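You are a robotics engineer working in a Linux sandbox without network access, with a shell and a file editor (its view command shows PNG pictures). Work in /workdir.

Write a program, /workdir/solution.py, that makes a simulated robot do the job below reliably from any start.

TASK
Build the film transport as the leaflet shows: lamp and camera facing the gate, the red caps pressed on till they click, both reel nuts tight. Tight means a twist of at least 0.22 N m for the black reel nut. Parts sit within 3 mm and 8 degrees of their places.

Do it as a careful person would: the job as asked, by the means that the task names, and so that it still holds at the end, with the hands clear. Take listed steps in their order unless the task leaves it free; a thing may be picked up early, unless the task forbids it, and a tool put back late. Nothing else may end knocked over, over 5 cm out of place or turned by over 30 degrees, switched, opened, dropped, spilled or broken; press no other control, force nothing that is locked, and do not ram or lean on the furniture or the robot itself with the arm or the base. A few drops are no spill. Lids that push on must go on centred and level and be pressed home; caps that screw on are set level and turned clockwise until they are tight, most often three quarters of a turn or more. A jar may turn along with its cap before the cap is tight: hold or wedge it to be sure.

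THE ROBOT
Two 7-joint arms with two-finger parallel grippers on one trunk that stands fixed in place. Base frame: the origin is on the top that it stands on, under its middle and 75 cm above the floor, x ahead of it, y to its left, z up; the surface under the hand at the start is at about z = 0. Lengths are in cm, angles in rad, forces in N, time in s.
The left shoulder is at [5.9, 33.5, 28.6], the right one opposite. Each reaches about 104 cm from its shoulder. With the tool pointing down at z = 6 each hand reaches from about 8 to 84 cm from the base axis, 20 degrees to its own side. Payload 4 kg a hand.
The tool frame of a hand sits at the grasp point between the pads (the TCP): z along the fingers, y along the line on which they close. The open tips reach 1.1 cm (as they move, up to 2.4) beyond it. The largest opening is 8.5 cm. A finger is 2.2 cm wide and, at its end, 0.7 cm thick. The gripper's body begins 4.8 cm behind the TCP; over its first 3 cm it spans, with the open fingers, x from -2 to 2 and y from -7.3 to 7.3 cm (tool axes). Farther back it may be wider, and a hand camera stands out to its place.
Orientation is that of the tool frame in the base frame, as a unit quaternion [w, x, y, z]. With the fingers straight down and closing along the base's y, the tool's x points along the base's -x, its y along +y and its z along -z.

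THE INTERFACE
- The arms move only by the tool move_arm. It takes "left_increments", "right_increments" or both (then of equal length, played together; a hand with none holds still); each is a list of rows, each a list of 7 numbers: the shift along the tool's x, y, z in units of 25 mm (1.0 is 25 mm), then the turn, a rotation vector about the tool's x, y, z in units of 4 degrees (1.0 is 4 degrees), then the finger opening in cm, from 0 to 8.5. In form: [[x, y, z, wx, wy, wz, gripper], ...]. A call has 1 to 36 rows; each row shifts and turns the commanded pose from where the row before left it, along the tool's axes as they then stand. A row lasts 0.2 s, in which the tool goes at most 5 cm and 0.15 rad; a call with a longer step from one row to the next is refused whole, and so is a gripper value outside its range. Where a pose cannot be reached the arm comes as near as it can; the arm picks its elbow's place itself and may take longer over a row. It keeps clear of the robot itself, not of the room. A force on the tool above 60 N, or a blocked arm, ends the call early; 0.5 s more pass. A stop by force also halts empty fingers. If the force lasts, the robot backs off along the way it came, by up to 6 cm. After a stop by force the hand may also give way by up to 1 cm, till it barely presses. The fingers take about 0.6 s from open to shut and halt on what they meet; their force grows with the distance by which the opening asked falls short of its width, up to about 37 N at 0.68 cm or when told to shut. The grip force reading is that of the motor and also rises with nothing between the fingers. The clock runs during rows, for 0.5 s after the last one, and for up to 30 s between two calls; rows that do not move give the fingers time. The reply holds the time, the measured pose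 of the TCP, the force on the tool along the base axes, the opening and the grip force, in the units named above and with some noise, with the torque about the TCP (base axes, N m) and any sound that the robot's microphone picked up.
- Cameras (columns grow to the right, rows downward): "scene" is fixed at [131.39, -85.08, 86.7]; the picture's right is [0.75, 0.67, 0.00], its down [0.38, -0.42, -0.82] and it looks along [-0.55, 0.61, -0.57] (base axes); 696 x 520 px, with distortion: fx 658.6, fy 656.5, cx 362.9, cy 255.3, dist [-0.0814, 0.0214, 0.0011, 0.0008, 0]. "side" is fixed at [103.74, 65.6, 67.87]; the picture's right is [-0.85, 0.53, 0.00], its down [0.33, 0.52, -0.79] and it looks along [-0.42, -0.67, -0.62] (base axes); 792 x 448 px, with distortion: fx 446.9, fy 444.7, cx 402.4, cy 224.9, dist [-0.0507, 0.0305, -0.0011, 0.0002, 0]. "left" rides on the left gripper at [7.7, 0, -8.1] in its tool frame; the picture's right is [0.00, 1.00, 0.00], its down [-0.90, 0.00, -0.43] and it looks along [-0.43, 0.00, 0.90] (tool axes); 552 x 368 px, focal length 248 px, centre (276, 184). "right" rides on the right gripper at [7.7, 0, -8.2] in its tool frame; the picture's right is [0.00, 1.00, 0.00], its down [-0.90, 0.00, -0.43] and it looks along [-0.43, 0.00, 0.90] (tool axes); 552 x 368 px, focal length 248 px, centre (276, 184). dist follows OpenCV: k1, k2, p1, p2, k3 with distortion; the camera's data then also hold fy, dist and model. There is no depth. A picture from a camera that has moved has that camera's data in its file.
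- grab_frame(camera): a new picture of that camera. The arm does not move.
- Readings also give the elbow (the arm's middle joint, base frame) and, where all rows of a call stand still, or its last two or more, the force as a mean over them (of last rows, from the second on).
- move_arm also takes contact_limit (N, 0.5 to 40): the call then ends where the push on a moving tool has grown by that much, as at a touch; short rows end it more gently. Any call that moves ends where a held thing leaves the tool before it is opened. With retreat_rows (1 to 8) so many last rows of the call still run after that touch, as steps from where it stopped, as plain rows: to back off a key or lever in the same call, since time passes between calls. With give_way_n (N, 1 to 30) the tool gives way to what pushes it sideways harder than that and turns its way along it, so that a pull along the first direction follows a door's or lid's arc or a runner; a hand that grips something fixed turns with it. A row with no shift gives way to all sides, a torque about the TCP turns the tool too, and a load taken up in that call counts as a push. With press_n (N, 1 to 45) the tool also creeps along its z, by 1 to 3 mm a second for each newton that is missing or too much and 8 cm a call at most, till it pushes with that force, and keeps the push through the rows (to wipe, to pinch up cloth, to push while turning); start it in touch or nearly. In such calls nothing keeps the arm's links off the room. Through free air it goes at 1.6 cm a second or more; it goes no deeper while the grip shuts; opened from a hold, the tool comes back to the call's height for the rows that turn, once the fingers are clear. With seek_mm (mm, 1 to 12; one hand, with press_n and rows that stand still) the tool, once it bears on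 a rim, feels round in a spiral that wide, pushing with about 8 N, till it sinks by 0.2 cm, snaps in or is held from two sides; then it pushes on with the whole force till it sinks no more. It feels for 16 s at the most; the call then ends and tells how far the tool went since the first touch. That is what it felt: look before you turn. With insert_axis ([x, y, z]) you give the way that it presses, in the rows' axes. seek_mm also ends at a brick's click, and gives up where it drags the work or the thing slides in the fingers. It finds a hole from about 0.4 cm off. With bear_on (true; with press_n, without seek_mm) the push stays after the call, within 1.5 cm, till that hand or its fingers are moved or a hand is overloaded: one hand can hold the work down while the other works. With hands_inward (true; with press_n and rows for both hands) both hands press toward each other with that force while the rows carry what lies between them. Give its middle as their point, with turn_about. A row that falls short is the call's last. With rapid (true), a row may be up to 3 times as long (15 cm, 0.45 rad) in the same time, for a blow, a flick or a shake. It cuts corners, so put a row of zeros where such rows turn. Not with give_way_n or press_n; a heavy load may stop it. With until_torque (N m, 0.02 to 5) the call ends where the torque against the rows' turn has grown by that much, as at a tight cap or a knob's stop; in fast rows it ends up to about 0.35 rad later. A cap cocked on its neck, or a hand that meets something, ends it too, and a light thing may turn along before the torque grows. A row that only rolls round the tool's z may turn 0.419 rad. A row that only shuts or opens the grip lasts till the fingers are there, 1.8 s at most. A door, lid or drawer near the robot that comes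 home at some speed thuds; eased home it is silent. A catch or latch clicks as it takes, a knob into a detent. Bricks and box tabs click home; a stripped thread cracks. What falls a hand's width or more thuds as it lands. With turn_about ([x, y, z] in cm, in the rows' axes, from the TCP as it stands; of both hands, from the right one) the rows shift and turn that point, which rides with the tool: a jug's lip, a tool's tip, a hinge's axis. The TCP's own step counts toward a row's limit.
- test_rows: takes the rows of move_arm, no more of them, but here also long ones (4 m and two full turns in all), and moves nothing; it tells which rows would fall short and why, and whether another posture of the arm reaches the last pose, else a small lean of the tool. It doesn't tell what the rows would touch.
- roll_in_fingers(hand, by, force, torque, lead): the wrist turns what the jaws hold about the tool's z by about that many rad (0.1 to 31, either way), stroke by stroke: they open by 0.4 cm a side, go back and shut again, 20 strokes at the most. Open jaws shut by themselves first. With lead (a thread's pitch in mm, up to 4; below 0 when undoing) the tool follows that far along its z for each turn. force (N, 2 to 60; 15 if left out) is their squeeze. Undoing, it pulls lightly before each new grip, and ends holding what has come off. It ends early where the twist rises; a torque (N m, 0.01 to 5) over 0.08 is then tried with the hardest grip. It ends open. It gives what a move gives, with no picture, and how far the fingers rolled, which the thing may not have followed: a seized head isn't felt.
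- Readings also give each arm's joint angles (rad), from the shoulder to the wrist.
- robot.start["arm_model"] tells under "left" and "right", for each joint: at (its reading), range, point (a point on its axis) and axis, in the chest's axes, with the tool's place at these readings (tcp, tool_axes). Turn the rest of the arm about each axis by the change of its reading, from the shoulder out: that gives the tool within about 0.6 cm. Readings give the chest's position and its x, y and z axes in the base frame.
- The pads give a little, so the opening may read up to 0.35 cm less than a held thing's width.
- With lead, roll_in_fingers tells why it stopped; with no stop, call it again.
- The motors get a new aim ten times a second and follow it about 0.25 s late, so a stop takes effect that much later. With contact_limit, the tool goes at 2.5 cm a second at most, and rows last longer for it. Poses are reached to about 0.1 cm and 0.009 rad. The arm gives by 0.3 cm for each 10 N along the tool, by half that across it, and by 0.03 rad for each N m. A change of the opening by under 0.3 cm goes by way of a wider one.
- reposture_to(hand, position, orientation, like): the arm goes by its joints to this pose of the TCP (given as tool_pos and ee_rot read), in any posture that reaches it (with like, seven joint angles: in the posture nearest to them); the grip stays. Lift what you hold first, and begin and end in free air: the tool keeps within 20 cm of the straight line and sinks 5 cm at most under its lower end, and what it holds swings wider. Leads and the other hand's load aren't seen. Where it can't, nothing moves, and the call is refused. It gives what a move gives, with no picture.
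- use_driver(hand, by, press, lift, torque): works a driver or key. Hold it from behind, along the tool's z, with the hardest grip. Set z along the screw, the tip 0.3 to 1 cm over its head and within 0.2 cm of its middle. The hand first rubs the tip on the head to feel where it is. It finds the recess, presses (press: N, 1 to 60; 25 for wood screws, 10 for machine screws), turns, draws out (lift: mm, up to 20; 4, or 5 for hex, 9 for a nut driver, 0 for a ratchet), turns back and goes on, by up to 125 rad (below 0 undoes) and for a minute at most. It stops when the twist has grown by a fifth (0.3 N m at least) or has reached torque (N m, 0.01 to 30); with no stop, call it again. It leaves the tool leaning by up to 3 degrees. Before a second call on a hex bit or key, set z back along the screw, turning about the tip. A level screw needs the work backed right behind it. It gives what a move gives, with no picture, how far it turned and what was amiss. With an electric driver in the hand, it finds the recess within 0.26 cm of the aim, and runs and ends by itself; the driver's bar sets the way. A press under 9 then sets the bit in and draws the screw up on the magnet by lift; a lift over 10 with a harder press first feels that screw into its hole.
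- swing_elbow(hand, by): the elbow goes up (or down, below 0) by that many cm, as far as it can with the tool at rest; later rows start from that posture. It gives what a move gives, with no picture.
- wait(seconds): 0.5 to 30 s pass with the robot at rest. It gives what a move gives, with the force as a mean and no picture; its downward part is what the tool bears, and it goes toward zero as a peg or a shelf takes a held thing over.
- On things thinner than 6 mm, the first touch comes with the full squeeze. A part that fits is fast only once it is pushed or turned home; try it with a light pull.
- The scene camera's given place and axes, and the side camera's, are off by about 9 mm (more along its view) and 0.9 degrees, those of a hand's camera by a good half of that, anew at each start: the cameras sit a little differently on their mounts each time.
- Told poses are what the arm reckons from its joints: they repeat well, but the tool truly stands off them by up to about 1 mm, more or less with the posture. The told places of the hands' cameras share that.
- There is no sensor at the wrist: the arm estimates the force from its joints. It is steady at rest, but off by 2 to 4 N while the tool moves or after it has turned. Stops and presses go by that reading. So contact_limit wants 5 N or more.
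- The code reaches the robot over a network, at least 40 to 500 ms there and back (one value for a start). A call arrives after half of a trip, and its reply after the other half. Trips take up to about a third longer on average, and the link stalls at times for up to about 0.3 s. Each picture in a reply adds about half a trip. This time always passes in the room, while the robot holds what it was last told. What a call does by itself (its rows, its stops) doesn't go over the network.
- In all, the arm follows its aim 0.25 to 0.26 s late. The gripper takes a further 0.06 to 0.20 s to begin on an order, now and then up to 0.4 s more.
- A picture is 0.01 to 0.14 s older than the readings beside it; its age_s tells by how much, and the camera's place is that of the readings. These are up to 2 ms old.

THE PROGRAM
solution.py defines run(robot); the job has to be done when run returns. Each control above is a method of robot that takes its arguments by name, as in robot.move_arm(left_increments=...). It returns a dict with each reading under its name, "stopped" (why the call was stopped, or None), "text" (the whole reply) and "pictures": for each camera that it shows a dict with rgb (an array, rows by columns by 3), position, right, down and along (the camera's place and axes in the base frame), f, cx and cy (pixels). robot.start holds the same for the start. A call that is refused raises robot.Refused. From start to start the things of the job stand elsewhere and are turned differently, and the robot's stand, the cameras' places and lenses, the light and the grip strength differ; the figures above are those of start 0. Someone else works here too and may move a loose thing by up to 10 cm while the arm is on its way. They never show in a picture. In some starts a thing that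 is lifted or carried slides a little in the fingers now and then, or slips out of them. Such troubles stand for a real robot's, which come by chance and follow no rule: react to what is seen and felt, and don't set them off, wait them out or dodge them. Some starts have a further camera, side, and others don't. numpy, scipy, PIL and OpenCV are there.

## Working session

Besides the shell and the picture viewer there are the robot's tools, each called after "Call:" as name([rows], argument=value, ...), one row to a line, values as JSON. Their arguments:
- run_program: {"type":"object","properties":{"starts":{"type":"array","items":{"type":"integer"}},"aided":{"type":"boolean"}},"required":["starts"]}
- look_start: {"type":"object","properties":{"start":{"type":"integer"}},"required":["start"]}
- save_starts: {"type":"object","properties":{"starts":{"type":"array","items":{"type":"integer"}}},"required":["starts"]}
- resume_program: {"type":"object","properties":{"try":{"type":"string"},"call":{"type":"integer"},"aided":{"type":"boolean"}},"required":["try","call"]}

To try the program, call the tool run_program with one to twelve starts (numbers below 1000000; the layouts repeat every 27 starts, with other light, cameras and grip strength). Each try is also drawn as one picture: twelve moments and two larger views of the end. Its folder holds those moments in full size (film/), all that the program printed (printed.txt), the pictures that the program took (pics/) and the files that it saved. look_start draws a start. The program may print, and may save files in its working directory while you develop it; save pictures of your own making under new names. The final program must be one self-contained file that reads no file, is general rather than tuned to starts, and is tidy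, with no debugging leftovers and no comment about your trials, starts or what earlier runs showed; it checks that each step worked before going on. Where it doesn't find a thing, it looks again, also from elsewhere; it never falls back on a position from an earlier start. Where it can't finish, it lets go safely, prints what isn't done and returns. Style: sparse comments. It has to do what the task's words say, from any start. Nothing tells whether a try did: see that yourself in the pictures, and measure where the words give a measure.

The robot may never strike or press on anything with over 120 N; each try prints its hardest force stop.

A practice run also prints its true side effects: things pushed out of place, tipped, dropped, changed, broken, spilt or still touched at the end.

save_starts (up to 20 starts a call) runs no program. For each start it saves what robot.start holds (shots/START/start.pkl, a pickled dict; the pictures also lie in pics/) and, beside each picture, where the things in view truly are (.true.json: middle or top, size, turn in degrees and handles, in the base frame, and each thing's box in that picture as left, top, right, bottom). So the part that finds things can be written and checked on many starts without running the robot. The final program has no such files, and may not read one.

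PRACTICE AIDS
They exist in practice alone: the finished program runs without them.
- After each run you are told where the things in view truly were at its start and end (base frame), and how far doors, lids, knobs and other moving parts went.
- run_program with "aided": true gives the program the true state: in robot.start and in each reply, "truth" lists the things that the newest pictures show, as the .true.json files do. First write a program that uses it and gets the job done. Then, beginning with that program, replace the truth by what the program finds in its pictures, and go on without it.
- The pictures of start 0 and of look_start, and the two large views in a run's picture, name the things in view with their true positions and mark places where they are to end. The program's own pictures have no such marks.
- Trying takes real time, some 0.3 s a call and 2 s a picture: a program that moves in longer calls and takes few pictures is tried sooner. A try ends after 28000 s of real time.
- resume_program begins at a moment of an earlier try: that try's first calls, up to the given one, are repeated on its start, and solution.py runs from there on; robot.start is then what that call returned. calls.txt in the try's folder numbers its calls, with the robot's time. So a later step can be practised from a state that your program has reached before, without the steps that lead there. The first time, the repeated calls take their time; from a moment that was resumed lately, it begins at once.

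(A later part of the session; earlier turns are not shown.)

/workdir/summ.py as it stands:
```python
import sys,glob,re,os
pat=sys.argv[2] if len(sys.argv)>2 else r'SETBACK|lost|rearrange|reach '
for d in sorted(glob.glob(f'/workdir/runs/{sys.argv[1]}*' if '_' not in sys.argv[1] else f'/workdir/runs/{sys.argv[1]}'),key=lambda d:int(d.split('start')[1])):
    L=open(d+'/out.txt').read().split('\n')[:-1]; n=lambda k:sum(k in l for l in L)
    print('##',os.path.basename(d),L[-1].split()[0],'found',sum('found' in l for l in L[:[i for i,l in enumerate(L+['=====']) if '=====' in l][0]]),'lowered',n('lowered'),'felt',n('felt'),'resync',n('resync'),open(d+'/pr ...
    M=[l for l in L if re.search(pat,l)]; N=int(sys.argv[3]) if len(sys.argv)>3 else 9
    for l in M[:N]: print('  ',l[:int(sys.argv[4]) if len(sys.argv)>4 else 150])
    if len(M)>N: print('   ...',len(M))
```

```bash
cd /workdir; for r in runs/022_*; do echo "$r caps $(grep -c 'pressed .*True' $r/out.txt) nuts $(grep -c 'rose to the torque' $r/out.txt) printed $(wc -c < $r/printed.txt)"; python3 summ.py $(basename $r) 'SETBACK|nudge|lost|pressed home' 8 130; done; cat st4.py | head -40; python3 st4.py '022'
```

```text
runs/022_start351 caps 4 nuts 2 printed 0
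## 022_start351 [1182|40m|p111] found 21 lowered 20 felt 3 resync 4 
   [414|15m|p61] SETBACK the fingers did not get the sprocket
runs/022_start352 caps 4 nuts 2 printed 0
## 022_start352 [1322|44m|p123] found 21 lowered 25 felt 2 resync 11 
   [176|7m|p31] SETBACK the fingers did not get the pressure plate
   [349|12m|p49] SETBACK the fingers did not get the brass spacer
runs/022_start353 caps 4 nuts 2 printed 0
## 022_start353 [1351|43m|p118] found 21 lowered 23 felt 5 resync 13 
   [331|13m|p46] SETBACK the right arm stopped: stopped in row 6 (right hand): the held thing left the tool; the commanded pose is no
   [357|13m|p52] nudge brass spacer [76.96 0.65 2.88] [-0.58 -2.17 0. ]
runs/022_start354 caps 4 nuts 2 printed 0
## 022_start354 [1402|44m|p132] found 21 lowered 22 felt 3 resync 9 
runs/022_start355 caps 4 nuts 2 printed 0
## 022_start355 [1541|48m|p135] found 21 lowered 23 felt 6 resync 11 
   [257|11m|p34] SETBACK the camera does not go home
   [304|13m|p39] SETBACK the left arm stopped: stopped in row 9 (left hand): the held thing left the tool; the commanded pose is now 
runs/022_start356 caps 4 nuts 2 printed 0
## 022_start356 [1282|43m|p116] found 21 lowered 20 felt 3 resync 6 
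   [327|12m|p48] SETBACK the fingers did not get the brass spacer
runs/022_start357 caps 4 nuts 2 printed 0
## 022_start357 [1256|42m|p109] found 21 lowered 20 felt 4 resync 13 
runs/022_start358 caps 4 nuts 2 printed 0
## 022_start358 [1212|42m|p115] found 20 lowered 21 felt 3 resync 9 
runs/022_start359 caps 4 nuts 2 printed 0
## 022_start359 [1314|42m|p121] found 21 lowered 20 felt 4 resync 9 
   [308|11m|p48] SETBACK the fingers did not get the lamp house
runs/022_start360 caps 4 nuts 2 printed 0
## 022_start360 [1257|43m|p110] found 21 lowered 21 felt 3 resync 5 
   [292|11m|p42] SETBACK the fingers did not get the lamp house
runs/022_start361 caps 4 nuts 2 printed 0
## 022_start361 [1292|42m|p121] found 21 lowered 25 felt 3 resync 5 
   [363|12m|p51] SETBACK the fingers did not get the brass spacer
runs/022_start372 caps 4 nuts 2 printed 0
## 022_start372 [1473|50m|p119] found 21 lowered 20 felt 6 resync 15 
   [438|18m|p51] SETBACK the fingers did not get the reel nut
import glob,re,collections,sys,numpy as np
C=collections.defaultdict(list); P=[]; N=collections.defaultdict(list)
for f in sorted(glob.glob(f'/workdir/runs/{sys.argv[1]}_*/all.txt')):
    seq=[];k=None;t0=0;n=0
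    for l in list(open(f))+['[0|] ===== end']:
        if not l.startswith('['): continue
        t=int(l[1:l.find('|')])
        if '=====' in l:
            if seq and k=='pressure plate': P.append((f.split('/')[-2][-3:],lean,' '.join(seq)))
            k=l.split('===== ')[1].strip().split(' on ')[0]; seq=[]; n=0
        m=re.search(r'lean \[ ?\S+ (\S+) ?\]',l)
        if m: lean=round(float(m[1].rstrip(']')))
        m=re.search(r'lowered (\S+) \[ ?(\S+) (\S+) ?\]',l)
        if m: seq.append('L'+m[1])
        if 'seek_mm' in l: stop='stopped in' in l; dur=t-t0; went=re.search(r'touch: (\[.*?\])',l)
        m=re.search(r'felt \[.* (\S+) ?\]',l)
        if m:
            seq.append(f"f{m[1]}{'' if stop else '!'}/{dur}s{went[1].replace(' ','') if went else ''}"); C[k,stop,float(m[1])<.6].append(dur)
        m=re.search(r'rolled .* (\S+) \[',l)
        if m: N[n].append(float(m[1])); n+=1
        t0=t
for k in sorted(C): print(k,len(C[k]),np.percentile(C[k],[50,90,100]))
print(len(P),'plates; direct',sum('f' not in p[2] for p in P))
for p in P:
    if p[2].count('f')>1 or re.search(r'/1\ds',p[2]): print(*p)
for n in N: print('nut call',n,len(N[n]),np.percentile(N[n],[0,10,50,90,100]))
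('blue core', False, True) 2 [18. 18. 18.]
('blue core', True, False) 1 [5. 5. 5.]
('blue core', True, True) 1 [4. 4. 4.]
('brass spacer', False, True) 1 [19. 19. 19.]
('brass spacer', True, True) 5 [ 8.  10.8 12. ]
('camera', False, False) 3 [17.  17.8 18. ]
('camera', True, True) 5 [5.  5.6 6. ]
('green roller', True, True) 7 [5.  7.4 8. ]
('reel nut', False, True) 1 [18. 18. 18.]
('reel platter', False, True) 1 [18. 18. 18.]
('sprocket', False, True) 1 [19. 19. 19.]
('sprocket', True, True) 3 [ 9.  10.6 11. ]
('white roller', False, True) 1 [18. 18. 18.]
('white roller', True, False) 1 [5. 5. 5.]
('white roller', True, True) 8 [6.5 7.  7. ]
('yellow core', False, True) 2 [18. 18. 18.]
('yellow core', True, True) 2 [5.5 6.7 7. ]
12 plates; direct 12
nut call 0 24 [-0.39  -0.287 -0.24  -0.163 -0.13 ]
nut call 1 24 [-0.34  -0.32  -0.225 -0.15   0.01 ]
nut call 2 24 [-0.22  -0.157 -0.125 -0.03   0.01 ]
```

```bash
cd /workdir && for r in runs/022_*; do echo "$r: $(awk '/===== pressure plate/{f=1} /===== camera|===== lamp/{f=0} f' $r/out.txt | grep 'lowered' | sed 's/.*lowered//' | tr '\n' ';' | cut -c1-300)"; done; awk '/===== camera/{f=1} /===== lamp/{f=0} f' runs/022_start355/out.txt | cut -c1-220 | head -60
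```

```text
runs/022_start351:  -0.05 [0.03 0.02] [0. 0.];
runs/022_start352:  2.56 [0.06 0. ] [0. 0.]; 2.61 [-0.05 0.08] [0. 0.1]; 2.55 [ 0.05 -0.07] [ 0. -0.1]; 2.59 [ 0.13 -0.01] [0.17 0. ]; 2.59 [-0.23 0.02] [-0.17 0. ]; -0.01 [0.15 0.05] [0.17 0.1 ];
runs/022_start353:  2.58 [-0. -0.02] [0. 0.]; 2.6 [-0.03 0.14] [0. 0.1]; 2.6 [ 0.02 -0.21] [ 0. -0.1]; 0.01 [0.16 0.04] [0.17 0. ];
runs/022_start354:  2.52 [0. 0.] [0. 0.]; 2.51 [0. 0.05] [0. 0.1]; -0.05 [ 0. -0.08] [ 0. -0.1];
runs/022_start355:  0.3 [-0.04 0.03] [0. 0.];
runs/022_start356:  -0.04 [ 0.04 -0.02] [0. 0.];
runs/022_start357:  0.08 [ 0.01 -0.08] [0. 0.];
runs/022_start358:  2.47 [0.06 0.06] [0. 0.]; -0.09 [-0.07 0.05] [0. 0.1];
runs/022_start359:  0.11 [0.02 0. ] [0. 0.];
runs/022_start360:  2.49 [ 0. -0.06] [0. 0.]; -0.13 [0. 0.17] [0. 0.1];
runs/022_start361:  2.46 [-0.02 -0.05] [0. 0.]; 2.48 [-0.01 0.15] [0. 0.1]; 2.45 [ 0.05 -0.14] [ 0. -0.1]; 2.49 [0.12 0.04] [0.17 0. ]; 2.48 [-0.16 -0.01] [-0.17 0. ]; -0.14 [0.16 0.07] [0.17 0.1 ];
runs/022_start372:  -0.01 [ 0.04 -0.04] [0. 0.];
[172|7m|p30] ===== camera
[176|7m|p31] pick left camera [70.31 17.97 3.5 ] cost 0.5 lean [7.5 7.5] err 0
[183|7m|p31] gripped 3.39 3.4
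[187|7m|p32] in hand [ 0.54 -0.41 -0.43 -0.44] [([-0.11, -0.01, -0. , -0. , -0.01, -0.26]), ([-0.23, -0.02, 0.07, 0. , -1.07, -0.27])]
[187|7m|p32] held err 0
[187|7m|p32] deck [0.08 0.06 0.01] 246 0.84
[190|7m|p32] lowered 2.15 [-0.04 -0.02] [0. 0.]
[208|9m|p32] felt [-0.25 -0.05 2.18]
[210|9m|p32] resync [-0.57 0.01 -0.55 0. 0.02 0.01]
[212|9m|p33] in hand [ 0.28 0.3 -0.66 0.33] [([-0.01, 0.02, 0. , -0.01, -0.05, 0.08]), ([ -0.23, -0. , 0.11, 0.01, -17.07, -0.11])]
[212|9m|p33] held err 18
[212|9m|p33] deck [-0.02 -0.04 0.02] 258 0.81
[215|9m|p33] lowered 2.7 [-0.08 0.02] [0. 0.]
[232|10m|p33] felt [-0.23 0.31 2.66]
[235|10m|p33] resync [ 0.26 1.17 -0.79 0.03 0. 0.02]
[236|10m|p34] in hand [ 0.51 -0.52 -0.52 0.4 ] [([-0.05, 0.01, -0. , -0. , -0.01, 0.21]), ([-0.03, 0. , 0.3 , 0.01, 5.64, 0.04])]
[236|10m|p34] held err 0
[236|10m|p34] deck [-0.02 0.03 -0.01] 305 0.89
[240|10m|p34] lowered 2.68 [-0.05 -0.04] [0. 0.]
[257|11m|p34] felt [-0.79 0.2 2.51]
[257|11m|p34] SETBACK the camera does not go home
[260|11m|p34] resync [0.18 0.81 0.04 0.02 0. 0.01]
[262|11m|p35] in hand [ 0.42 -0.57 0.31 0.3 ] [([-0.09, -0. , -0. , -0. , 0.02, 0.04]), ([-0.28, -0.01, -0.15, -0.01, -5.28, 0.15])]
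[262|11m|p35] held err 1
[273|12m|p35] ===== camera
[285|12m|p38] found camera [54.86 18.71 4.05] 31 0.65
[292|12m|p39] pick left camera [54.78 18.72 4.05] cost 4.7 lean [23.5 7.5] err 31
[299|12m|p39] gripped 3.39 3.4
[304|13m|p39] SETBACK the left arm stopped: stopped in row 9 (left hand): the held thing left the tool; the commanded pose is now the measured one
[306|13m|p39] ===== camera
[323|13m|p42] found camera [44.58 -2.27 3.96] 127 0.74
[340|14m|p45] found camera [44.61 -2.24 3.96] 128 0.69
[356|14m|p46] pick left camera [44.61 -2.24 3.96] cost 11.0 lean [ 8.27 30. ] err 128
[363|14m|p46] gripped 3.39 3.4
[363|14m|p46] rearrange camera [51.89 19.04 2.8 ] [ 0.34 -0.94 0. ] 11
[369|14m|p47] in hand [ 0.65 -0.34 -0.34 -0.3 ] [([-0.13, -0.02, -0. , 0. , 0.15, -0.39]), ([-0.18, -0.02, 0.13, -0. , 1.8 , -0.41])]
[369|14m|p47] held err 90
[379|14m|p47] ===== camera
[391|15m|p50] found camera [51.96 19.32 2.8 ] 90 0.69
[402|15m|p51] pick left camera [52.1 19.3 2.8] cost 10.7 lean [45. 45.] err 90
[410|15m|p51] gripped 3.39 3.4
[410|15m|p51] rearrange camera [51.89 19.04 3.5 ] [0. 0. 1.] 11
[416|15m|p52] in hand [ 0.71 -0.36 -0.49 -0.55] [([-0.05, -0.03, 0. , -0.01, 0.04, -0.35]), ([ 0.1 , -0.02, -0.09, -0.02, -0.46, -0.31])]
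[416|15m|p52] held err 0
[425|16m|p52] ===== camera
[438|16m|p55] found camera [52.05 18.97 3.5 ] 0 0.73
[451|16m|p56] pick right camera [51.99 19.05 3.5 ] cost 2.4 lean [7.5 7.5] err 0
[457|16m|p56] gripped 3.39 3.4
[463|16m|p57] in hand [ 0.59 -0.44 -0.37 -0.44] [([-0.03, 0. , -0.01, -0. , 0.01, 0.09]), ([-0.29, 0.01, 0.29, -0. , -0.8 , 0.23])]
[463|16m|p57] held err 0
[463|16m|p57] deck [-0.08 -0.06 -0.09] 266 0.77
[468|17m|p57] lowered 0.01 [0. 0.02] [-0. -0.03]
[472|17m|p58] deck [-0.01 0.01 0.03] 253 0.76
[472|17m|p58] fitted? 0.54 0.34 0.73
```

```bash
cd /workdir && cat src/e_arm.py; cat xtrace.py
```

```text
# ---------------------------------------------------------------- the arms

DOWN = np.diag([1.0, -1, -1])
OPEN = 8.5
UPPER_ARM, FOREARM, HAND_LENGTH = 42.08, 31.43, 30.95
LEAST_BEND = 0.2


class Setback(Exception):
    """A step did not work."""


def lean_and_yaw(rotation):
    x, z = rotation[..., 0], rotation[..., 2]
    level = x - (z - Z) * (x[..., 2] / (z[..., 2] - 1 - 1e-9))[..., None]
    return swing(-Z, z), np.arctan2(level[..., 1], level[..., 0])


def hand_pose(position, yaw=0.0, lean=np.zeros(3)):
    return pose(position, rot(lean) @ rot(Z * yaw) @ DOWN)


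class Arm:
    """One arm. `aim` mirrors the commanded pose, from which the robot counts its rows."""

    def __init__(self, robot, name, side):
        self.robot, self.name, self.side, self.reply = robot, name, side, robot.start
        self.shoulder = np.array([5.9, 33.5 * side, 28.6])
        self.home = hand_pose((47, 41 * side, 28))
        self.aim, self.opening, self.clicked, self.stopped = self.tool, OPEN, False, None
        self.misses, self.failures = [np.zeros(3)], []
        self.camera = Camera(inverse(self.tool) @ told_pose(self.picture()))

    def read(self, key):
        return np.array(self.reply[f"{self.name}_{key}"], float)

    @property
    def tool(self):
        return pose(self.read("tool_pos"), Rotation.from_quat(np.roll(self.read("ee_rot"), -1)).as_matrix())

    @property
    def width(self):
        return float(self.read("grip_width"))

    @property
    def empty(self):
        return self.width < 0.1

    def request(self, control, **arguments):
        try:
            return getattr(self.robot, control)(**arguments)
        except self.robot.Refused as refusal:
            raise Setback(f"the robot refused {control} ({refusal})") from refusal

    def picture(self):
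        return self.request("grab_frame", camera=self.name)["pictures"][self.name]

    def look(self):
        return View(self.picture(), self.camera, self.width)

    def bearing(self, T):
        out = T[..., :3, 3] - self.shoulder
        return np.arctan2(out[..., 1], out[..., 0])

    def roll(self, T):
        return wrap(lean_and_yaw(T[..., :3, :3])[1] - self.bearing(T))

    def joints(self, T, swivel=0.0):
        """Where elbow and wrist are for a tool pose, with the elbow swung this far from its highest."""
        wrist = T[..., :3, 3] - HAND_LENGTH * T[..., :3, 2]
        span, out = np.linalg.norm(wrist - self.shoulder, axis=-1, keepdims=True), unit(wrist - self.shoulder)
        along = np.minimum((span ** 2 + UPPER_ARM ** 2 - FOREARM ** 2) / (2 * span), UPPER_ARM)
        up = unit(Z - out * out[..., 2:])
        aside = np.sqrt(UPPER_ARM ** 2 - along ** 2) * (up * np.cos(swivel) + np.cross(out, up) * np.sin(swivel))
        return self.shoulder + along * out + aside, wrist

    def posture(self, T):
        """The joint angles for tool poses, with the elbow up and the forearm twisted least."""
        elbow, wrist = self.joints(T)
        upper, fore, hinge = elbow - self.shoulder, unit(wrist - elbow), unit(np.cross(Z, wrist - self.shoulder))
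        R = np.stack([np.cross(hinge, fore), hinge, fore], -2) @ T[..., :3, :3]
        way = np.sign(R[..., 0, 2])
        pan, twist, turn = self.side * np.arctan2([hinge[..., 0], way * R[..., 1, 2], -way * R[..., 2, 1]],
                                                  [hinge[..., 1], way * R[..., 0, 2], way * R[..., 2, 0]])
        return np.stack([pan, angle(upper, Z), 0 * pan, angle(upper, fore), twist, way * angle(R[..., 2], Z), turn], -1)

    def strain(self, T):
        """How awkward tool poses are for the arm; infinite out of reach."""
        T = shifted(T, np.maximum(13 - T[..., 2, 3:], 0) * Z)
        wrist, lean = self.joints(T)[1], angle(T[..., :3, 2], -Z)
        span, (twist, bend, turn) = np.linalg.norm(wrist - self.shoulder, axis=-1), self.posture(T).T[4:]
        cost = (lean / 0.45) ** 2 + lean + 0.5 * (turn / 2.5) ** 2 + 2 * ramp(span, 66, 71)
        cost += ramp(np.abs(bend), 0.25, 0) + ramp(bend * np.cos(twist), 0.35, LEAST_BEND)
        able = (lean < 1) & (np.abs(turn) < 2.95) & (span < 71) & (span > 27) & (bend < 1.95) & (wrist[..., 0] > 20)
        return np.where(able, cost, np.inf)

    def misgivings(self, T):
        """A cost for working at poses round the far side of the leaflet, or like those that have failed."""
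        cost = 4 * ramp(-self.side * T[..., 1, 3], 12, 22) * ramp(T[..., 0, 3], 52, 42)
        for failed in self.failures:
            alike = (T[..., :3, 1] @ failed[:3, 1]) ** 2 * ramp(angle(T[..., :3, 2], failed[:3, 2]), 1.2, 0)
            tips_apart = np.linalg.norm((T - failed) @ (0, 0, tip_reach(3), 1), axis=-1)
            cost += (tips_apart < 5) * (0.5 + 1.5 * alike) + 2.5 * alike * ramp(tips_apart, 0.6, 0.1)
        return cost

    def over(self, position, roll=0.0):
        """A pose at a position that leans out only as far as the reach asks for."""
        bearing = self.bearing(pose(position))
        poses = [hand_pose(position, bearing + roll, rot(Z * bearing) @ -Y * rad(lean)) for lean in range(-15, 50, 5)]
        return min(poses[::-1], key=self.strain)

    def line(self, a, b, step=4.5, arc=0.13):
        """Poses from a to b that turn the way round which the wrist allows."""
        (lean_a, yaw_a), (lean_b, _) = lean_and_yaw(a[:3, :3]), lean_and_yaw(b[:3, :3])
        turn = self.roll(b) - self.roll(a) + self.bearing(b) - self.bearing(a)
        if abs(wrap(turn)) < 0.25:
            turn = wrap(turn)
        count = max(np.linalg.norm((b - a)[:3, 3]) / step, np.hypot(turn, np.linalg.norm(lean_b - lean_a)) / arc)
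        return [hand_pose(a[:3, 3] + t * (b - a)[:3, 3], yaw_a + t * turn, lean_a + t * (lean_b - lean_a))
                for t in np.linspace(0, 1, int(count) + 2)[1:]]

    def rows(self, poses):
        steps = [inverse(a) @ b for a, b in zip([self.aim] + poses, poses)]
        rows = [np.r_[s[:3, 3] / 2.5, rotvec(s[:3, :3]) / rad(4), self.opening].round(6).tolist() for s in steps]
        return {f"{self.name}_increments": rows}

    def call(self, control, **arguments):
        self.reply = self.request(control, **arguments)
        self.clicked |= bool(re.search("^heard.*(snap|click)", self.reply["text"], re.MULTILINE))
        trace(2, control, arm=self, arguments=arguments)
        self.stopped = self.reply["stopped"] or ("out of reach" if "out of reach" in self.reply["text"] else None)
        return self.stopped

    def play(self, poses, **options):
        """Sends the tool through the poses, a row for each. Returns why it stopped, if it did."""
        for start in range(0, len(poses), 36):
            batch = poses[start:start + 36]
            stopped = self.call("move_arm", **self.rows(batch), **options)
            self.aim = self.tool if stopped or "press_n" in options else batch[-1]
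            if stopped:
                return stopped

    def go(self, *targets, step=4.5, **options):
        return self.play([T for a, b in zip((self.aim,) + targets, targets) for T in self.line(a, b, step)], **options)

    def fly(self, *targets):
        """Moves through free air and comes to rest at the last target."""
        for _ in range(3):
            poses = [T for a, b in zip((self.aim,) + targets, targets) for T in self.line(a, b)]
            stopped = self.play(poses + poses[-1:] * 2)
            if stopped:
                raise Setback(f"the {self.name} arm stopped: {stopped}")
            error = difference(self.tool, self.aim)
            if not self.lift_elbow() and np.linalg.norm(error[:3]) < 0.17 and np.linalg.norm(error[3:]) < 0.016:
                self.aim = nudged(self.aim, 0.4 * error)
                return
            trace(1, "resync", error)
            self.aim, targets = self.tool, (shifted(targets[-1], 0.4 * Z), targets[-1])
        if np.linalg.norm(error[:3]) > 0.35 or np.linalg.norm(error[3:]) > 0.04:
            raise Setback(f"the {self.name} arm falls short")

    def reposture(self, T):
        quaternion = np.roll(Rotation.from_matrix(T[:3, :3]).as_quat(), 1)
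        self.call("reposture_to", hand=self.name, position=T[:3, 3].tolist(), orientation=quaternion.tolist(),
                  like=self.posture(T).tolist())
        self.aim = self.tool

    def follow(self, route):
        """Flies along a route; by the joints and higher up where the wrist would flip over or run out of turn."""
        angles = np.r_[[self.read("joint angles")], self.posture(np.array(route))]
        jumps, bends = np.abs(np.diff(angles, axis=0)).max(1), angles[1:, 5] * np.cos(angles[1:, 4])
        rough = np.flatnonzero((jumps > 1.3) | (bends < LEAST_BEND))
        if len(rough) and len(route) > 3:
            first, last = max(rough[0] - 1, 0), min(rough[-1] + 2, len(route) - 1)
            trace(1, "hop", first, last, len(route), angles[0].round(1), angles[1].round(1), angles[-1].round(1))
            self.fly(*route[1:first], shifted(route[first], 5 * Z))
            for T in route[last:first:-8][::-1]:
                self.reposture(shifted(T, 5 * Z))
            route = route[last - 1:]
        self.fly(*route[1:])

    def lift_elbow(self):
        """Takes the elbow back up once it has drifted aside. Tells whether it rose."""
        height = self.read("elbow")[2]
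        sag = self.joints(self.tool)[0][2] - height
        if sag > 2.5:
            self.call("swing_elbow", hand=self.name, by=float(sag))
            trace(1, "elbow", round(sag, 1), round(self.read("elbow")[2] - height, 1), self.read("joint angles").round(1), difference(self.tool, self.aim))
        return self.read("elbow")[2] > height + 0.5

    def reaches(self, T):
        above = shifted(T, max(14 - T[2, 3], 0) * Z)
        text = self.request("test_rows", **self.rows(self.line(self.aim, above, 12, 0.4) + [T]))["text"]
        trace(2 - ("short" in text), "reach", self.name, T[:3, 3], T[:3, 2], text[:200])
        return "short" not in text or "another posture of the arm reaches" in text

    def grip(self, opening):
        self.opening = float(min(opening, OPEN))
        self.play([self.aim])

    def press(self, force, **options):
        self.play([self.aim] * 4, press_n=force, **options)

    def feel_down(self, force):
        self.press(force, seek_mm=4, insert_axis=(-self.aim[2, :3]).tolist())

    def unwind(self):
        """Brings the arm, well clear of everything, into the posture in which its wrist turns freely both ways."""
        for goal in ((*self.aim[:2, 3], max(self.aim[2, 3], 20)), (50, 35 * self.side, 34)):
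            self.go(pose(goal, self.aim[:3, :3]))
        self.reposture(hand_pose((50, 37 * self.side, 32)))
        self.fly(self.home)




import os, pickle, time, re
np.set_printoptions(precision=2, suppress=True, linewidth=250, legacy="1.25") if np.__version__ >= "2" else np.set_printoptions(precision=2, suppress=True, linewidth=250)
_LOG, _ALL, _T0, _S = open("out.txt", "w"), open("all.txt", "w"), time.time(), {"t": 0, "n": 0, "truth": None, "pic": 0}
os.makedirs("dbg", exist_ok=True)
FAST, EXTRA = False, False
def _fast(job, nut, gripping):
    arm = job.arm; stroke = 5.2
    while nut.position[2] - nut.place.pose[2, 3] + THREAD_LENGTH > 0.2:
        arm.go(gripping(wrap(lean_and_yaw(arm.aim[:3, :3])[1] - arm.bearing(nut.pose))))
        arm.play(arm.line(arm.aim, gripping(stroke / 2), arc=0.4)); arm.grip(0)
        arm.play(arm.line(arm.aim, gripping(-stroke / 2), arc=0.4)); arm.grip(5.1)
        nut.pose = shifted(nut.pose, -stroke / (2 * np.pi) * THREAD_PITCH * Z)
    arm.play(arm.line(arm.aim, gripping(0), arc=0.4))
def _near(kind, T):
    c = moved(T, Y * {CAMERA: 1.75, LAMP: .3}.get(kind, 0))
    d = [(np.linalg.norm(c - t["centre"]), c - t["centre"], t["tilt"], t["yaw"]) for t in _S["truth"] or [] if t["name"] == _NAMES.get(kind.name)]
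    return min(d, key=lambda x: x[0])[1:] if d else ()
_NAMES = {"film gate": "film gate", "pressure plate": "pressure plate", "camera": "scanner camera", "lamp house": "lamp house", "brass spacer": "brass spacer", "white roller": "white guide roller", "green roller": "green cleaning roller", "sprocket": "film sprocket", "reel platter": "reel platter", "blue core": "blue film core", "yellow core": "yellow film core", "reel nut": "black reel nut"}
def _picture(self):
    r = self.robot.grab_frame(camera=self.name); _S["truth"] = r.get("truth"); _S["pic"] += 1
    _S.setdefault("widths", []).append((self.name, self.width, {k: v for k, v in r["pictures"][self.name].items() if k != "rgb"}, r.get("truth"))); pickle.dump(_S["widths"], open("widths.pkl", "wb"))
    return r["pictures"][self.name]
Arm.picture = _picture
def trace(level, *a, arm=None, arguments=None, view=None, shape=None, T=None, guess=None, check=None, camera=None, deck=None, **k):
    if arm:
        _S["t"] = arm.reply["time_s"]
        extra = [l for l in arm.reply["text"].split("\n") if not l.startswith(("left_", "right_", "time_s", "chest", "left joints", "right joints"))]
        a += (arm.name[0], {k: len(v) if "incr" in k else v for k, v in arguments.items() if k not in ("insert_axis", "like", "orientation")}, arm.tool[:3, 3], "F", arm.read("force"), "w", arm.width, "J", arm.read("joint angles").round(1), " ".join(extra)[:260])
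    if check: a += ("err", *_near(check.kind, check.pose)[:2], round(np.degrees(check.tilt)))
    if "held" in k: a += ("err", *_near(k["held"][0].kind, k["held"][1])[:2], round(np.degrees(angle(k["held"][1][:3, 2], Z))))
    if "fast" in k and FAST: _fast(*k["fast"])
    if "extra" in k:
        if not EXTRA: return
        k["extra"][0].call("roll_in_fingers", hand=k["extra"][0].name, by=2, force=30, torque=0.6, lead=1.25); a += (k["extra"][0].reply["text"][k["extra"][0].reply["text"].find("fingers rolled"):].replace("\n", "; "),)
    if "nut" in k and _S["truth"]: k["nut"][0].picture(); a += _near(NUT, k["nut"][1].pose)
    if "bench" in k:
        b, p, pl = k["bench"]; pickle.dump((b.deck, [(q.kind.name, q.pose, q.place and PLACES.index(q.place)) for q in b.parts], b.parts.index(p), PLACES.index(pl)), open(f"dbg/bench{_S['pic']:03d}.pkl", "wb"))
    if camera: pickle.dump((camera.camera.mount, camera.camera.correction, camera.camera.gains, deck), open(f"cam_{camera.name}.pkl", "wb"))
    if view:
        n = 200; uv = view.project(T[:3, 3]); s = n / 3.2 / shape.size / view.scale(T[:3, 3]); M = np.array([[s, 0, n / 2 - s * uv[0]], [0, s, n / 2 - s * uv[1]]])
        im = cv2.warpAffine(view.rgb[..., ::-1], M, (n, n), flags=cv2.INTER_CUBIC); p, vis = shape.outline(moved(inverse(T), view.eye))
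        for q in view.project(moved(T, p[vis])) * s + M[:, 2]: cv2.circle(im, (int(q[0] * 16), int(q[1] * 16)), 13, (255, 0, 255), -1, cv2.LINE_AA, 4)
        cv2.imwrite(f"dbg/{_S['pic']:03d}_{a[0][:2]}.png", im)
        pickle.dump((_S["pic"], [k.name for k in KINDS if k.shape is shape][0], T, guess), open(f"dbg/{_S['pic']:03d}_{a[0][:2]}.pkl", "wb"))
    line = re.sub(r" +", " ", f"[{_S['t']:.0f}|{(time.time() - _T0) / 60:.0f}m|p{_S['pic']}] " + " ".join(map(str, a))).replace("array", "")
    print(line, file=_ALL, flush=True)
    if level < 2: print(line, file=_LOG, flush=True)
_START = int(re.search(r"start(\d+)", os.getcwd())[1]) if "start" in os.getcwd() else -1
_bear = Job.get_bearings
def _get_bearings(self):
    _bear(self); b = self.bench
    if HIDE and _START % 6 == 0:
        for k in (SPROCKET, CAP): b.parts.remove(b.loose(k)[0])
    if HIDE and _START % 6 == 1:
        p = b.loose(WHITE_ROLLER)[0]; b.parts.remove(p); b.suspects[p] = 0.3
Job.get_bearings = _get_bearings
HIDE = False
```

```bash
cd /workdir && ls runs/022_start355/pics | sed -n '55,80p'; cat src/b_model.py
```

```text
066_right.json
066_right.png
071_right.json
071_right.png
078_right.json
078_right.png
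085_right.json
085_right.png
091_left.json
091_left.png
098_left.json
098_left.png
105_left.json
105_left.png
109_left.json
109_left.png
116_left.json
116_left.png
125_left.json
125_left.png
133_left.json
133_left.png
141_left.json
141_left.png
149_left.json
149_left.png
# ---------------------------------------------------------------- the kit and the gripper
# The deck's frame lies on the table under the deck's middle, with x pointing away from the leaflet.

MAT_TOP, DECK_TOP = 1.1, 4.1
LEFT_POSTS = {"corner pin": (6.6, 12.7), "inner pin": (4.19, 7.05), "spindle": (-4.37, 9.87)}
POCKETS = {"camera": (-6.47, 1.74, 1.74), "gate": (2.78, 1.14, 2.44), "lamp": (7.41, 1.34, 1.74)}
POCKET_FLOOR = DECK_TOP - 1
DECK_COLOUR = np.array([180, 170, 152])
FILM_PATH = np.array([(-3.91, 12.46), (6.39, 14.2), (7.91, 13.5), (7.91, 11.88), (2.68, 8.35), (2.17, 7.04),
                      (2.79, 2.54)])

TABLE = box((-60, 21.5), (-100, 50), (-3, 0))
MAT = box((-33.3, 18.5), 34.1, (-1, MAT_TOP))
LABEL = box((-35, -28), (-35, -20), (-3, 0))
DECK = box(9.5, 15, (0, DECK_TOP))
POSTS = [drum(radius, DECK_TOP, DECK_TOP + height, at=np.multiply(LEFT_POSTS[post], (1, side))) for side in (-1, 1)
         for post, radius, height in (("corner pin", 0.4, 3.9), ("inner pin", 0.4, 3.9), ("inner pin", 0.7, 1.0),
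                                      ("spindle", 0.4, 4.35), ("spindle", 1.3, 0.9))]
POCKET_RIMS = [box((x - half_x, x + half_x), half_y, (DECK_TOP, DECK_TOP)) for x, half_x, half_y in POCKETS.values()]
LEAFLET = box((-0.4, 0), 21, (0, 30.5))
LEAFLET_POSE = pose((-13.8, 0, MAT_TOP), rot(-Y * rad(30)))
LEAFLET_STAND = box((-33.3, -13.8), 21, (0, MAT_TOP + 0.3))
FIXTURES = [(Shape(DECK, step=0.6), np.eye(4)), (Shape(LEAFLET, step=0.6), LEAFLET_POSE), (Shape(*POSTS), np.eye(4)),
            (Shape(LEAFLET_STAND, step=0.6), np.eye(4))]


def tip_reach(opening):
    """How far the fingertips stand beyond the TCP; they swing on a linkage."""
    return np.sqrt(5.75 ** 2 - (opening / 2 - 0.57) ** 2) - 3.28


def finger_solids(opening, wider=0.0):
    """The room that pads, links and palm take up from one opening to a wider one; the pads come first."""
    tip, gap = tip_reach(opening), opening / 2
    links = ((1.1, gap, gap + 0.75, (tip - 3.75, tip)),
             (0.9, gap + 0.75, gap + 1.45, (tip - 3.75, tip - 1.2)),
             (1.95, gap + 0.1, gap + 3.0, (tip - 5.8, tip - 3.75)),
             (1.95, gap / 2, gap / 3 + 6.3, (-8.5, tip - 5.8)))
    return [box(half_x, (side * inner, side * (outer + wider / 2)), z) for half_x, inner, outer, z in links
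            for side in (-1, 1)] + [box(2, 3, (-8.5, -4.4))]


HAND_BODY = Shape(box(3.9, 4.4, (-14, -6.3)), drum(4.8, -35, -14), box((3.9, 10.5), 2.6, (-12.5, -6.6)), step=1.2)


@dataclass(eq=False)
class Kind:
    """A sort of part. Its frame is at the middle of its body, with z up as it is fitted and y along a lens.

    `holds` are the boxes that the pads may squeeze, each with the axis and a cost. `half_turn` is an axis about
    which it may be turned round unnoticed. `rests` are the turns about x and y, in degrees, at which it can lie.
    """
    name: str
    count: int
    shape: Shape
    holds: list
    half_turn: object = None
    rests: tuple = ((0, 0), (90, 0), (180, 0))

    def __post_init__(self):
        body = self.shape.solids[0]
        self.colour, self.round, self.width = body.colour, body.axis is not None, 2 * body.half[:2].min()
        self.likenesses = [np.eye(4)] + ([] if self.half_turn is None else [pose(rotation=rot(self.half_turn * np.pi))])


def round_holds(width, half):
    return [(box(0, width / 2, half), 1, 0), (box(0.35 * width, 0.35 * width, half), 2, 2)]


def sleeve(name, count, colour, radius, half, rings, width):
    marks = [drum(ring, z, z) for ring in rings for z in (-half, half)]
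    shape = Shape(drum(radius, -half, half, colour), *marks, step=0.1 + 0.125 * radius)
    return Kind(name, count, shape, round_holds(width, half), X, ((0, 0), (90, 0)))


GATE = Kind("film gate", 1,
            Shape(box(2.4, 1.1, 2.3, "black"), box(1.61, 0.22, (2.3, 2.3)), box(2.4, 1.1, (-0.25, -0.25)),
                  *[box(0.5, (y, y), (0.42, 1.18)) for y in (-1.1, 1.1)], step=0.4),
            [(box(2.4, 1.1, 2.3), 1, 0.2), (box(2.4, 1.1, 2.3), 0, 0)], Z, Kind.rests + ((0, 90),))
PLATE = Kind("pressure plate", 1, Shape(box(1.19, 0.58, (0.7, 2.05), "orange"), box(1.56, 0.12, (-2.05, 0.7))),
             [(box(1.19, 0.58, (0.7, 2.05)), axis, 0) for axis in (0, 1)]
             + [(box(1.56, 0.12, (top - 1.1, top)), 0, cost) for top, cost in ((0.7, 3), (-0.1, 4), (-0.9, 5))],
             Z, ((0, 0), (80, 0), (180, 0), (0, 90)))
CAMERA = Kind("camera", 1, Shape(box(1.7, 1.7, 2.4, "purple"), barrel(1.05, 1.7, 5.2, 0.7), step=0.4),
              [(box(1.7, 1.7, 2.4), 0, 0), (box(0.7, (-1.7, 5.2), (0, 1.4)), 1, 3)],
              rests=Kind.rests + ((0, 90), (0, -90), (-31, 0)))
LAMP = Kind("lamp house", 1, Shape(box(1.7, 1.3, 2.3, "teal"), barrel(0.9, 1.3, 1.9, 0.8, "metal"),
                                   *[box((x - 0.11, x + 0.11), 0.95, (2.3, 2.3)) for x in (-1.13, 0, 1.13)], step=0.4),
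            [(box(1.7, 1.3, 2.3), 0, 0), (box(0.6, (-1.3, 1.9), (0.2, 1.4)), 1, 2)],
            rests=Kind.rests + ((0, 90), (0, -90), (-75, 0)))
SPACER = sleeve("brass spacer", 2, "yellow", 0.8, 0.5, [0.44], 1.6)
WHITE_ROLLER = sleeve("white roller", 2, "pale", 1.27, 1, [0.43], 2.5)
GREEN_ROLLER = sleeve("green roller", 1, "green", 1.8, 1, [0.9, 0.44], 3.56)
SPROCKET = sleeve("sprocket", 1, "dull", 1.36, 1, [0.44], 2.85)
BLUE_CORE = sleeve("blue core", 1, "blue", 2.5, 0.8, [2.27, 1.3], 4.97)
YELLOW_CORE = sleeve("yellow core", 1, "yellow", 2.5, 0.8, [2.27, 1.3], 4.97)
CAP = Kind("red cap", 4, Shape(drum(0.9, -0.7, 0.7, "red"), drum(0.33, -0.7, -0.7), step=0.2), round_holds(1.8, 0.7))
PLATTER = Kind("reel platter", 2,
               Shape(drum(4.6, -0.95, -0.65, "metal"), drum(1.22, -0.65, 0.95), drum(0.45, 0.95, 0.95), step=0.45),
               [(box(0, 1.22, (-0.65, 0.95)), 1, 0)], rests=((0, 0),))
NUT = Kind("reel nut", 2, Shape(drum(1.8, -0.3, 0.7, "black"), drum(1.45, -0.7, -0.3), drum(0.42, 0.7, 0.7),
                                drum(0.42, -0.7, -0.7)), [(box(0, 1.78, (-0.3, 0.7)), 1, 0)])
RACK = Kind("plate rack", 1, Shape(box(2.05, 0.7, 0.75, "black"), box(1.61, 0.22, (0.75, 0.75))),
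            [], Z, ((0, 0), (90, 0)))
KINDS = (CAMERA, LAMP, BLUE_CORE, YELLOW_CORE, GREEN_ROLLER, PLATE, CAP, SPACER, GATE, PLATTER, NUT, RACK, WHITE_ROLLER,
         SPROCKET)


@dataclass(eq=False)
class Place:
    """Where a part belongs on the deck. It goes down by `entry` to get there; off centre, it snags `snag` short."""
    name: str
    kind: Kind
    pose: np.ndarray
    entry: float
    snag: float


def in_pocket(kind, pocket, height, yaw, entry=1.0):
    T = pose((POCKETS[pocket][0], 0, POCKET_FLOOR + height), rot(Z * rad(yaw)))
    return Place(kind.name, kind, T, entry, entry)


def on_posts(left, right, post, height, entry, snag):
    x, y = LEFT_POSTS[post]
    return [Place(f"{kind.name} on the {side} {post}", kind, pose((x, sign * y, DECK_TOP + height)), entry, snag)
            for kind, side, sign in ((left, "left", 1), (right, "right", -1))]


THREAD_LENGTH, THREAD_PITCH = 0.78, 0.125
PLACES = [in_pocket(GATE, "gate", 2.3, 90),
          in_pocket(PLATE, "gate", 4.1, 90, 2.55),
          in_pocket(CAMERA, "camera", 2.4, -90),
          in_pocket(LAMP, "lamp", 2.3, 90),
          *on_posts(SPACER, SPACER, "corner pin", 0.5, 3.9, 3.05),
          *on_posts(WHITE_ROLLER, WHITE_ROLLER, "corner pin", 2, 2.9, 2.05),
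          *on_posts(SPROCKET, GREEN_ROLLER, "inner pin", 2, 2.9, 2.05),
          *on_posts(CAP, CAP, "inner pin", 3.72, 0.85, 0.72),
          *on_posts(CAP, CAP, "corner pin", 3.72, 0.85, 0.72),
          *on_posts(PLATTER, PLATTER, "spindle", 1.85, 3.45, 3.4),
          *on_posts(BLUE_CORE, YELLOW_CORE, "spindle", 2, 3.15, 1.56),
          *on_posts(NUT, NUT, "spindle", 3.5 + THREAD_LENGTH, 0.8, 0.8)]
```

```bash
cd /workdir && python3 - <<'P'
import glob,cv2,numpy as np
f=sorted(glob.glob('runs/022_start355/pics/*.png'))
f=[x for x in f if not x.split('/')[-1].startswith('000')]
print(f[30:40])
ims=[cv2.resize(cv2.imread(f[i-1])[100:368,126:426],None,fx=2,fy=2,interpolation=cv2.INTER_CUBIC) for i in (32,33,34,35,40,57)]
cv2.imwrite('v/a.png',np.vstack([np.hstack(ims[:3]),np.hstack(ims[3:])]))
P
grep -n "" runs/022_start355/all.txt | awk -F'[[|]' '$2>=183 && $2<=215' | cut -c1-420
```

```text
['runs/022_start355/pics/109_left.png', 'runs/022_start355/pics/116_left.png', 'runs/022_start355/pics/125_left.png', 'runs/022_start355/pics/133_left.png', 'runs/022_start355/pics/141_left.png', 'runs/022_start355/pics/149_left.png', 'runs/022_start355/pics/151_left.png', 'runs/022_start355/pics/153_left.png', 'runs/022_start355/pics/158_left.png', 'runs/022_start355/pics/169_right.png']
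201:[183|7m|p31] move_arm l {'left_increments': 1} [69.97 17.95 5.38] F [-0.3 -0.8 -0.7] w 3.39 J [ 0.3 1. 0.1 1.1 -0. 0.9 -0.4] 
202:[183|7m|p31] gripped 3.39 3.4
203:[184|7m|p31] move_arm l {'left_increments': 5} [69.96 17.96 14.83] F [-0.9 -0.6 -3.1] w 3.39 J [ 0.3 0.9 0.1 1. -0. 1.1 -0.4] 
204:[187|7m|p31] move_arm l {'left_increments': 11} [50.21 -8.02 14.78] F [-0.6 -0.4 -2.3] w 3.39 J [ 0.8 0.8 0.1 1.3 0. 1. -0.8] 
205:[187|7m|p32] in hand [ 0.54 -0.41 -0.43 -0.44] [([-0.11, -0.01, -0. , -0. , -0.01, -0.26]), ([-0.23, -0.02, 0.07, 0. , -1.07, -0.27])]
206:[187|7m|p32] held err 0
207:[187|7m|p32] deck [0.08 0.06 0.01] 246 0.84
208:[189|7m|p32] move_arm l {'left_increments': 4} [50.37 -7.98 9.54] F [-1.6 -0.6 4.6] w 3.39 J [ 0.8 0.8 0.1 1.3 0. 0.9 -0.8] 
209:[190|7m|p32] move_arm l {'left_increments': 9, 'contact_limit': 7} [50.37 -7.98 9.54] F [ 0.1 -0.3 0.7] w 3.39 J [ 0.8 0.8 0.1 1.3 0. 0.9 -0.8] stopped in row 3 (left hand): the force on the tool changed by as much as was asked; the commanded pose now lies on the row's line, as far along as the tool got
210:[190|7m|p32] lowered 2.15 [-0.04 -0.02] [0. 0.]
211:[208|9m|p32] move_arm l {'left_increments': 4, 'press_n': 10, 'seek_mm': 4} [50.16 -8.01 9.57] F [8.2 0.8 4. ] w 3.39 J [ 0.9 0.8 0.1 1.3 0. 0.9 -0.8] the left tool went since the first touch: [-0.21, -0.05, 0.02]
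212:[208|9m|p32] felt [-0.25 -0.05 2.18]
213:[209|9m|p32] move_arm l {'left_increments': 3} [49.52 -8. 14.28] F [ 0.5 0. -3.3] w 3.39 J [ 0.9 0.8 0.1 1.3 0. 1. -0.8] 
214:[210|9m|p32] move_arm l {'left_increments': 3} [49.84 -7.95 14.24] F [ 0.4 0.5 -2.6] w 3.39 J [ 0.8 0.8 0.1 1.3 0. 1. -0.8] 
215:[210|9m|p32] resync [-0.57 0.01 -0.55 0. 0.02 0.01]
216:[212|9m|p32] move_arm l {'left_increments': 4} [50.42 -8.02 14.81] F [ 0.2 -0.1 -2.1] w 3.39 J [ 0.8 0.8 0.1 1.2 0. 1. -0.8] 
217:[212|9m|p33] in hand [ 0.28 0.3 -0.66 0.33] [([-0.01, 0.02, 0. , -0.01, -0.05, 0.08]), ([ -0.23, -0. , 0.11, 0.01, -17.07, -0.11])]
218:[212|9m|p33] held err 18
219:[212|9m|p33] deck [-0.02 -0.04 0.02] 258 0.81
220:[214|9m|p33] move_arm l {'left_increments': 4} [49.91 -8. 10.1 ] F [-3. 5.2 12.1] w 3.39 J [ 1.1 0.8 0.3 1.6 0.2 0.6 -1.1] 
221:[215|9m|p33] move_arm l {'left_increments': 9, 'contact_limit': 7} [49.9 -7.98 10.11] F [-3. 0.5 -0.3] w 3.39 J [ 1.1 0.8 0.3 1.6 0.2 0.6 -1.1] stopped in row 3 (left hand): the force on the tool changed by as much as was asked; the commanded pose now lies on the row's line, as far along as the tool got
222:[215|9m|p33] lowered 2.7 [-0.08 0.02] [0. 0.]
```

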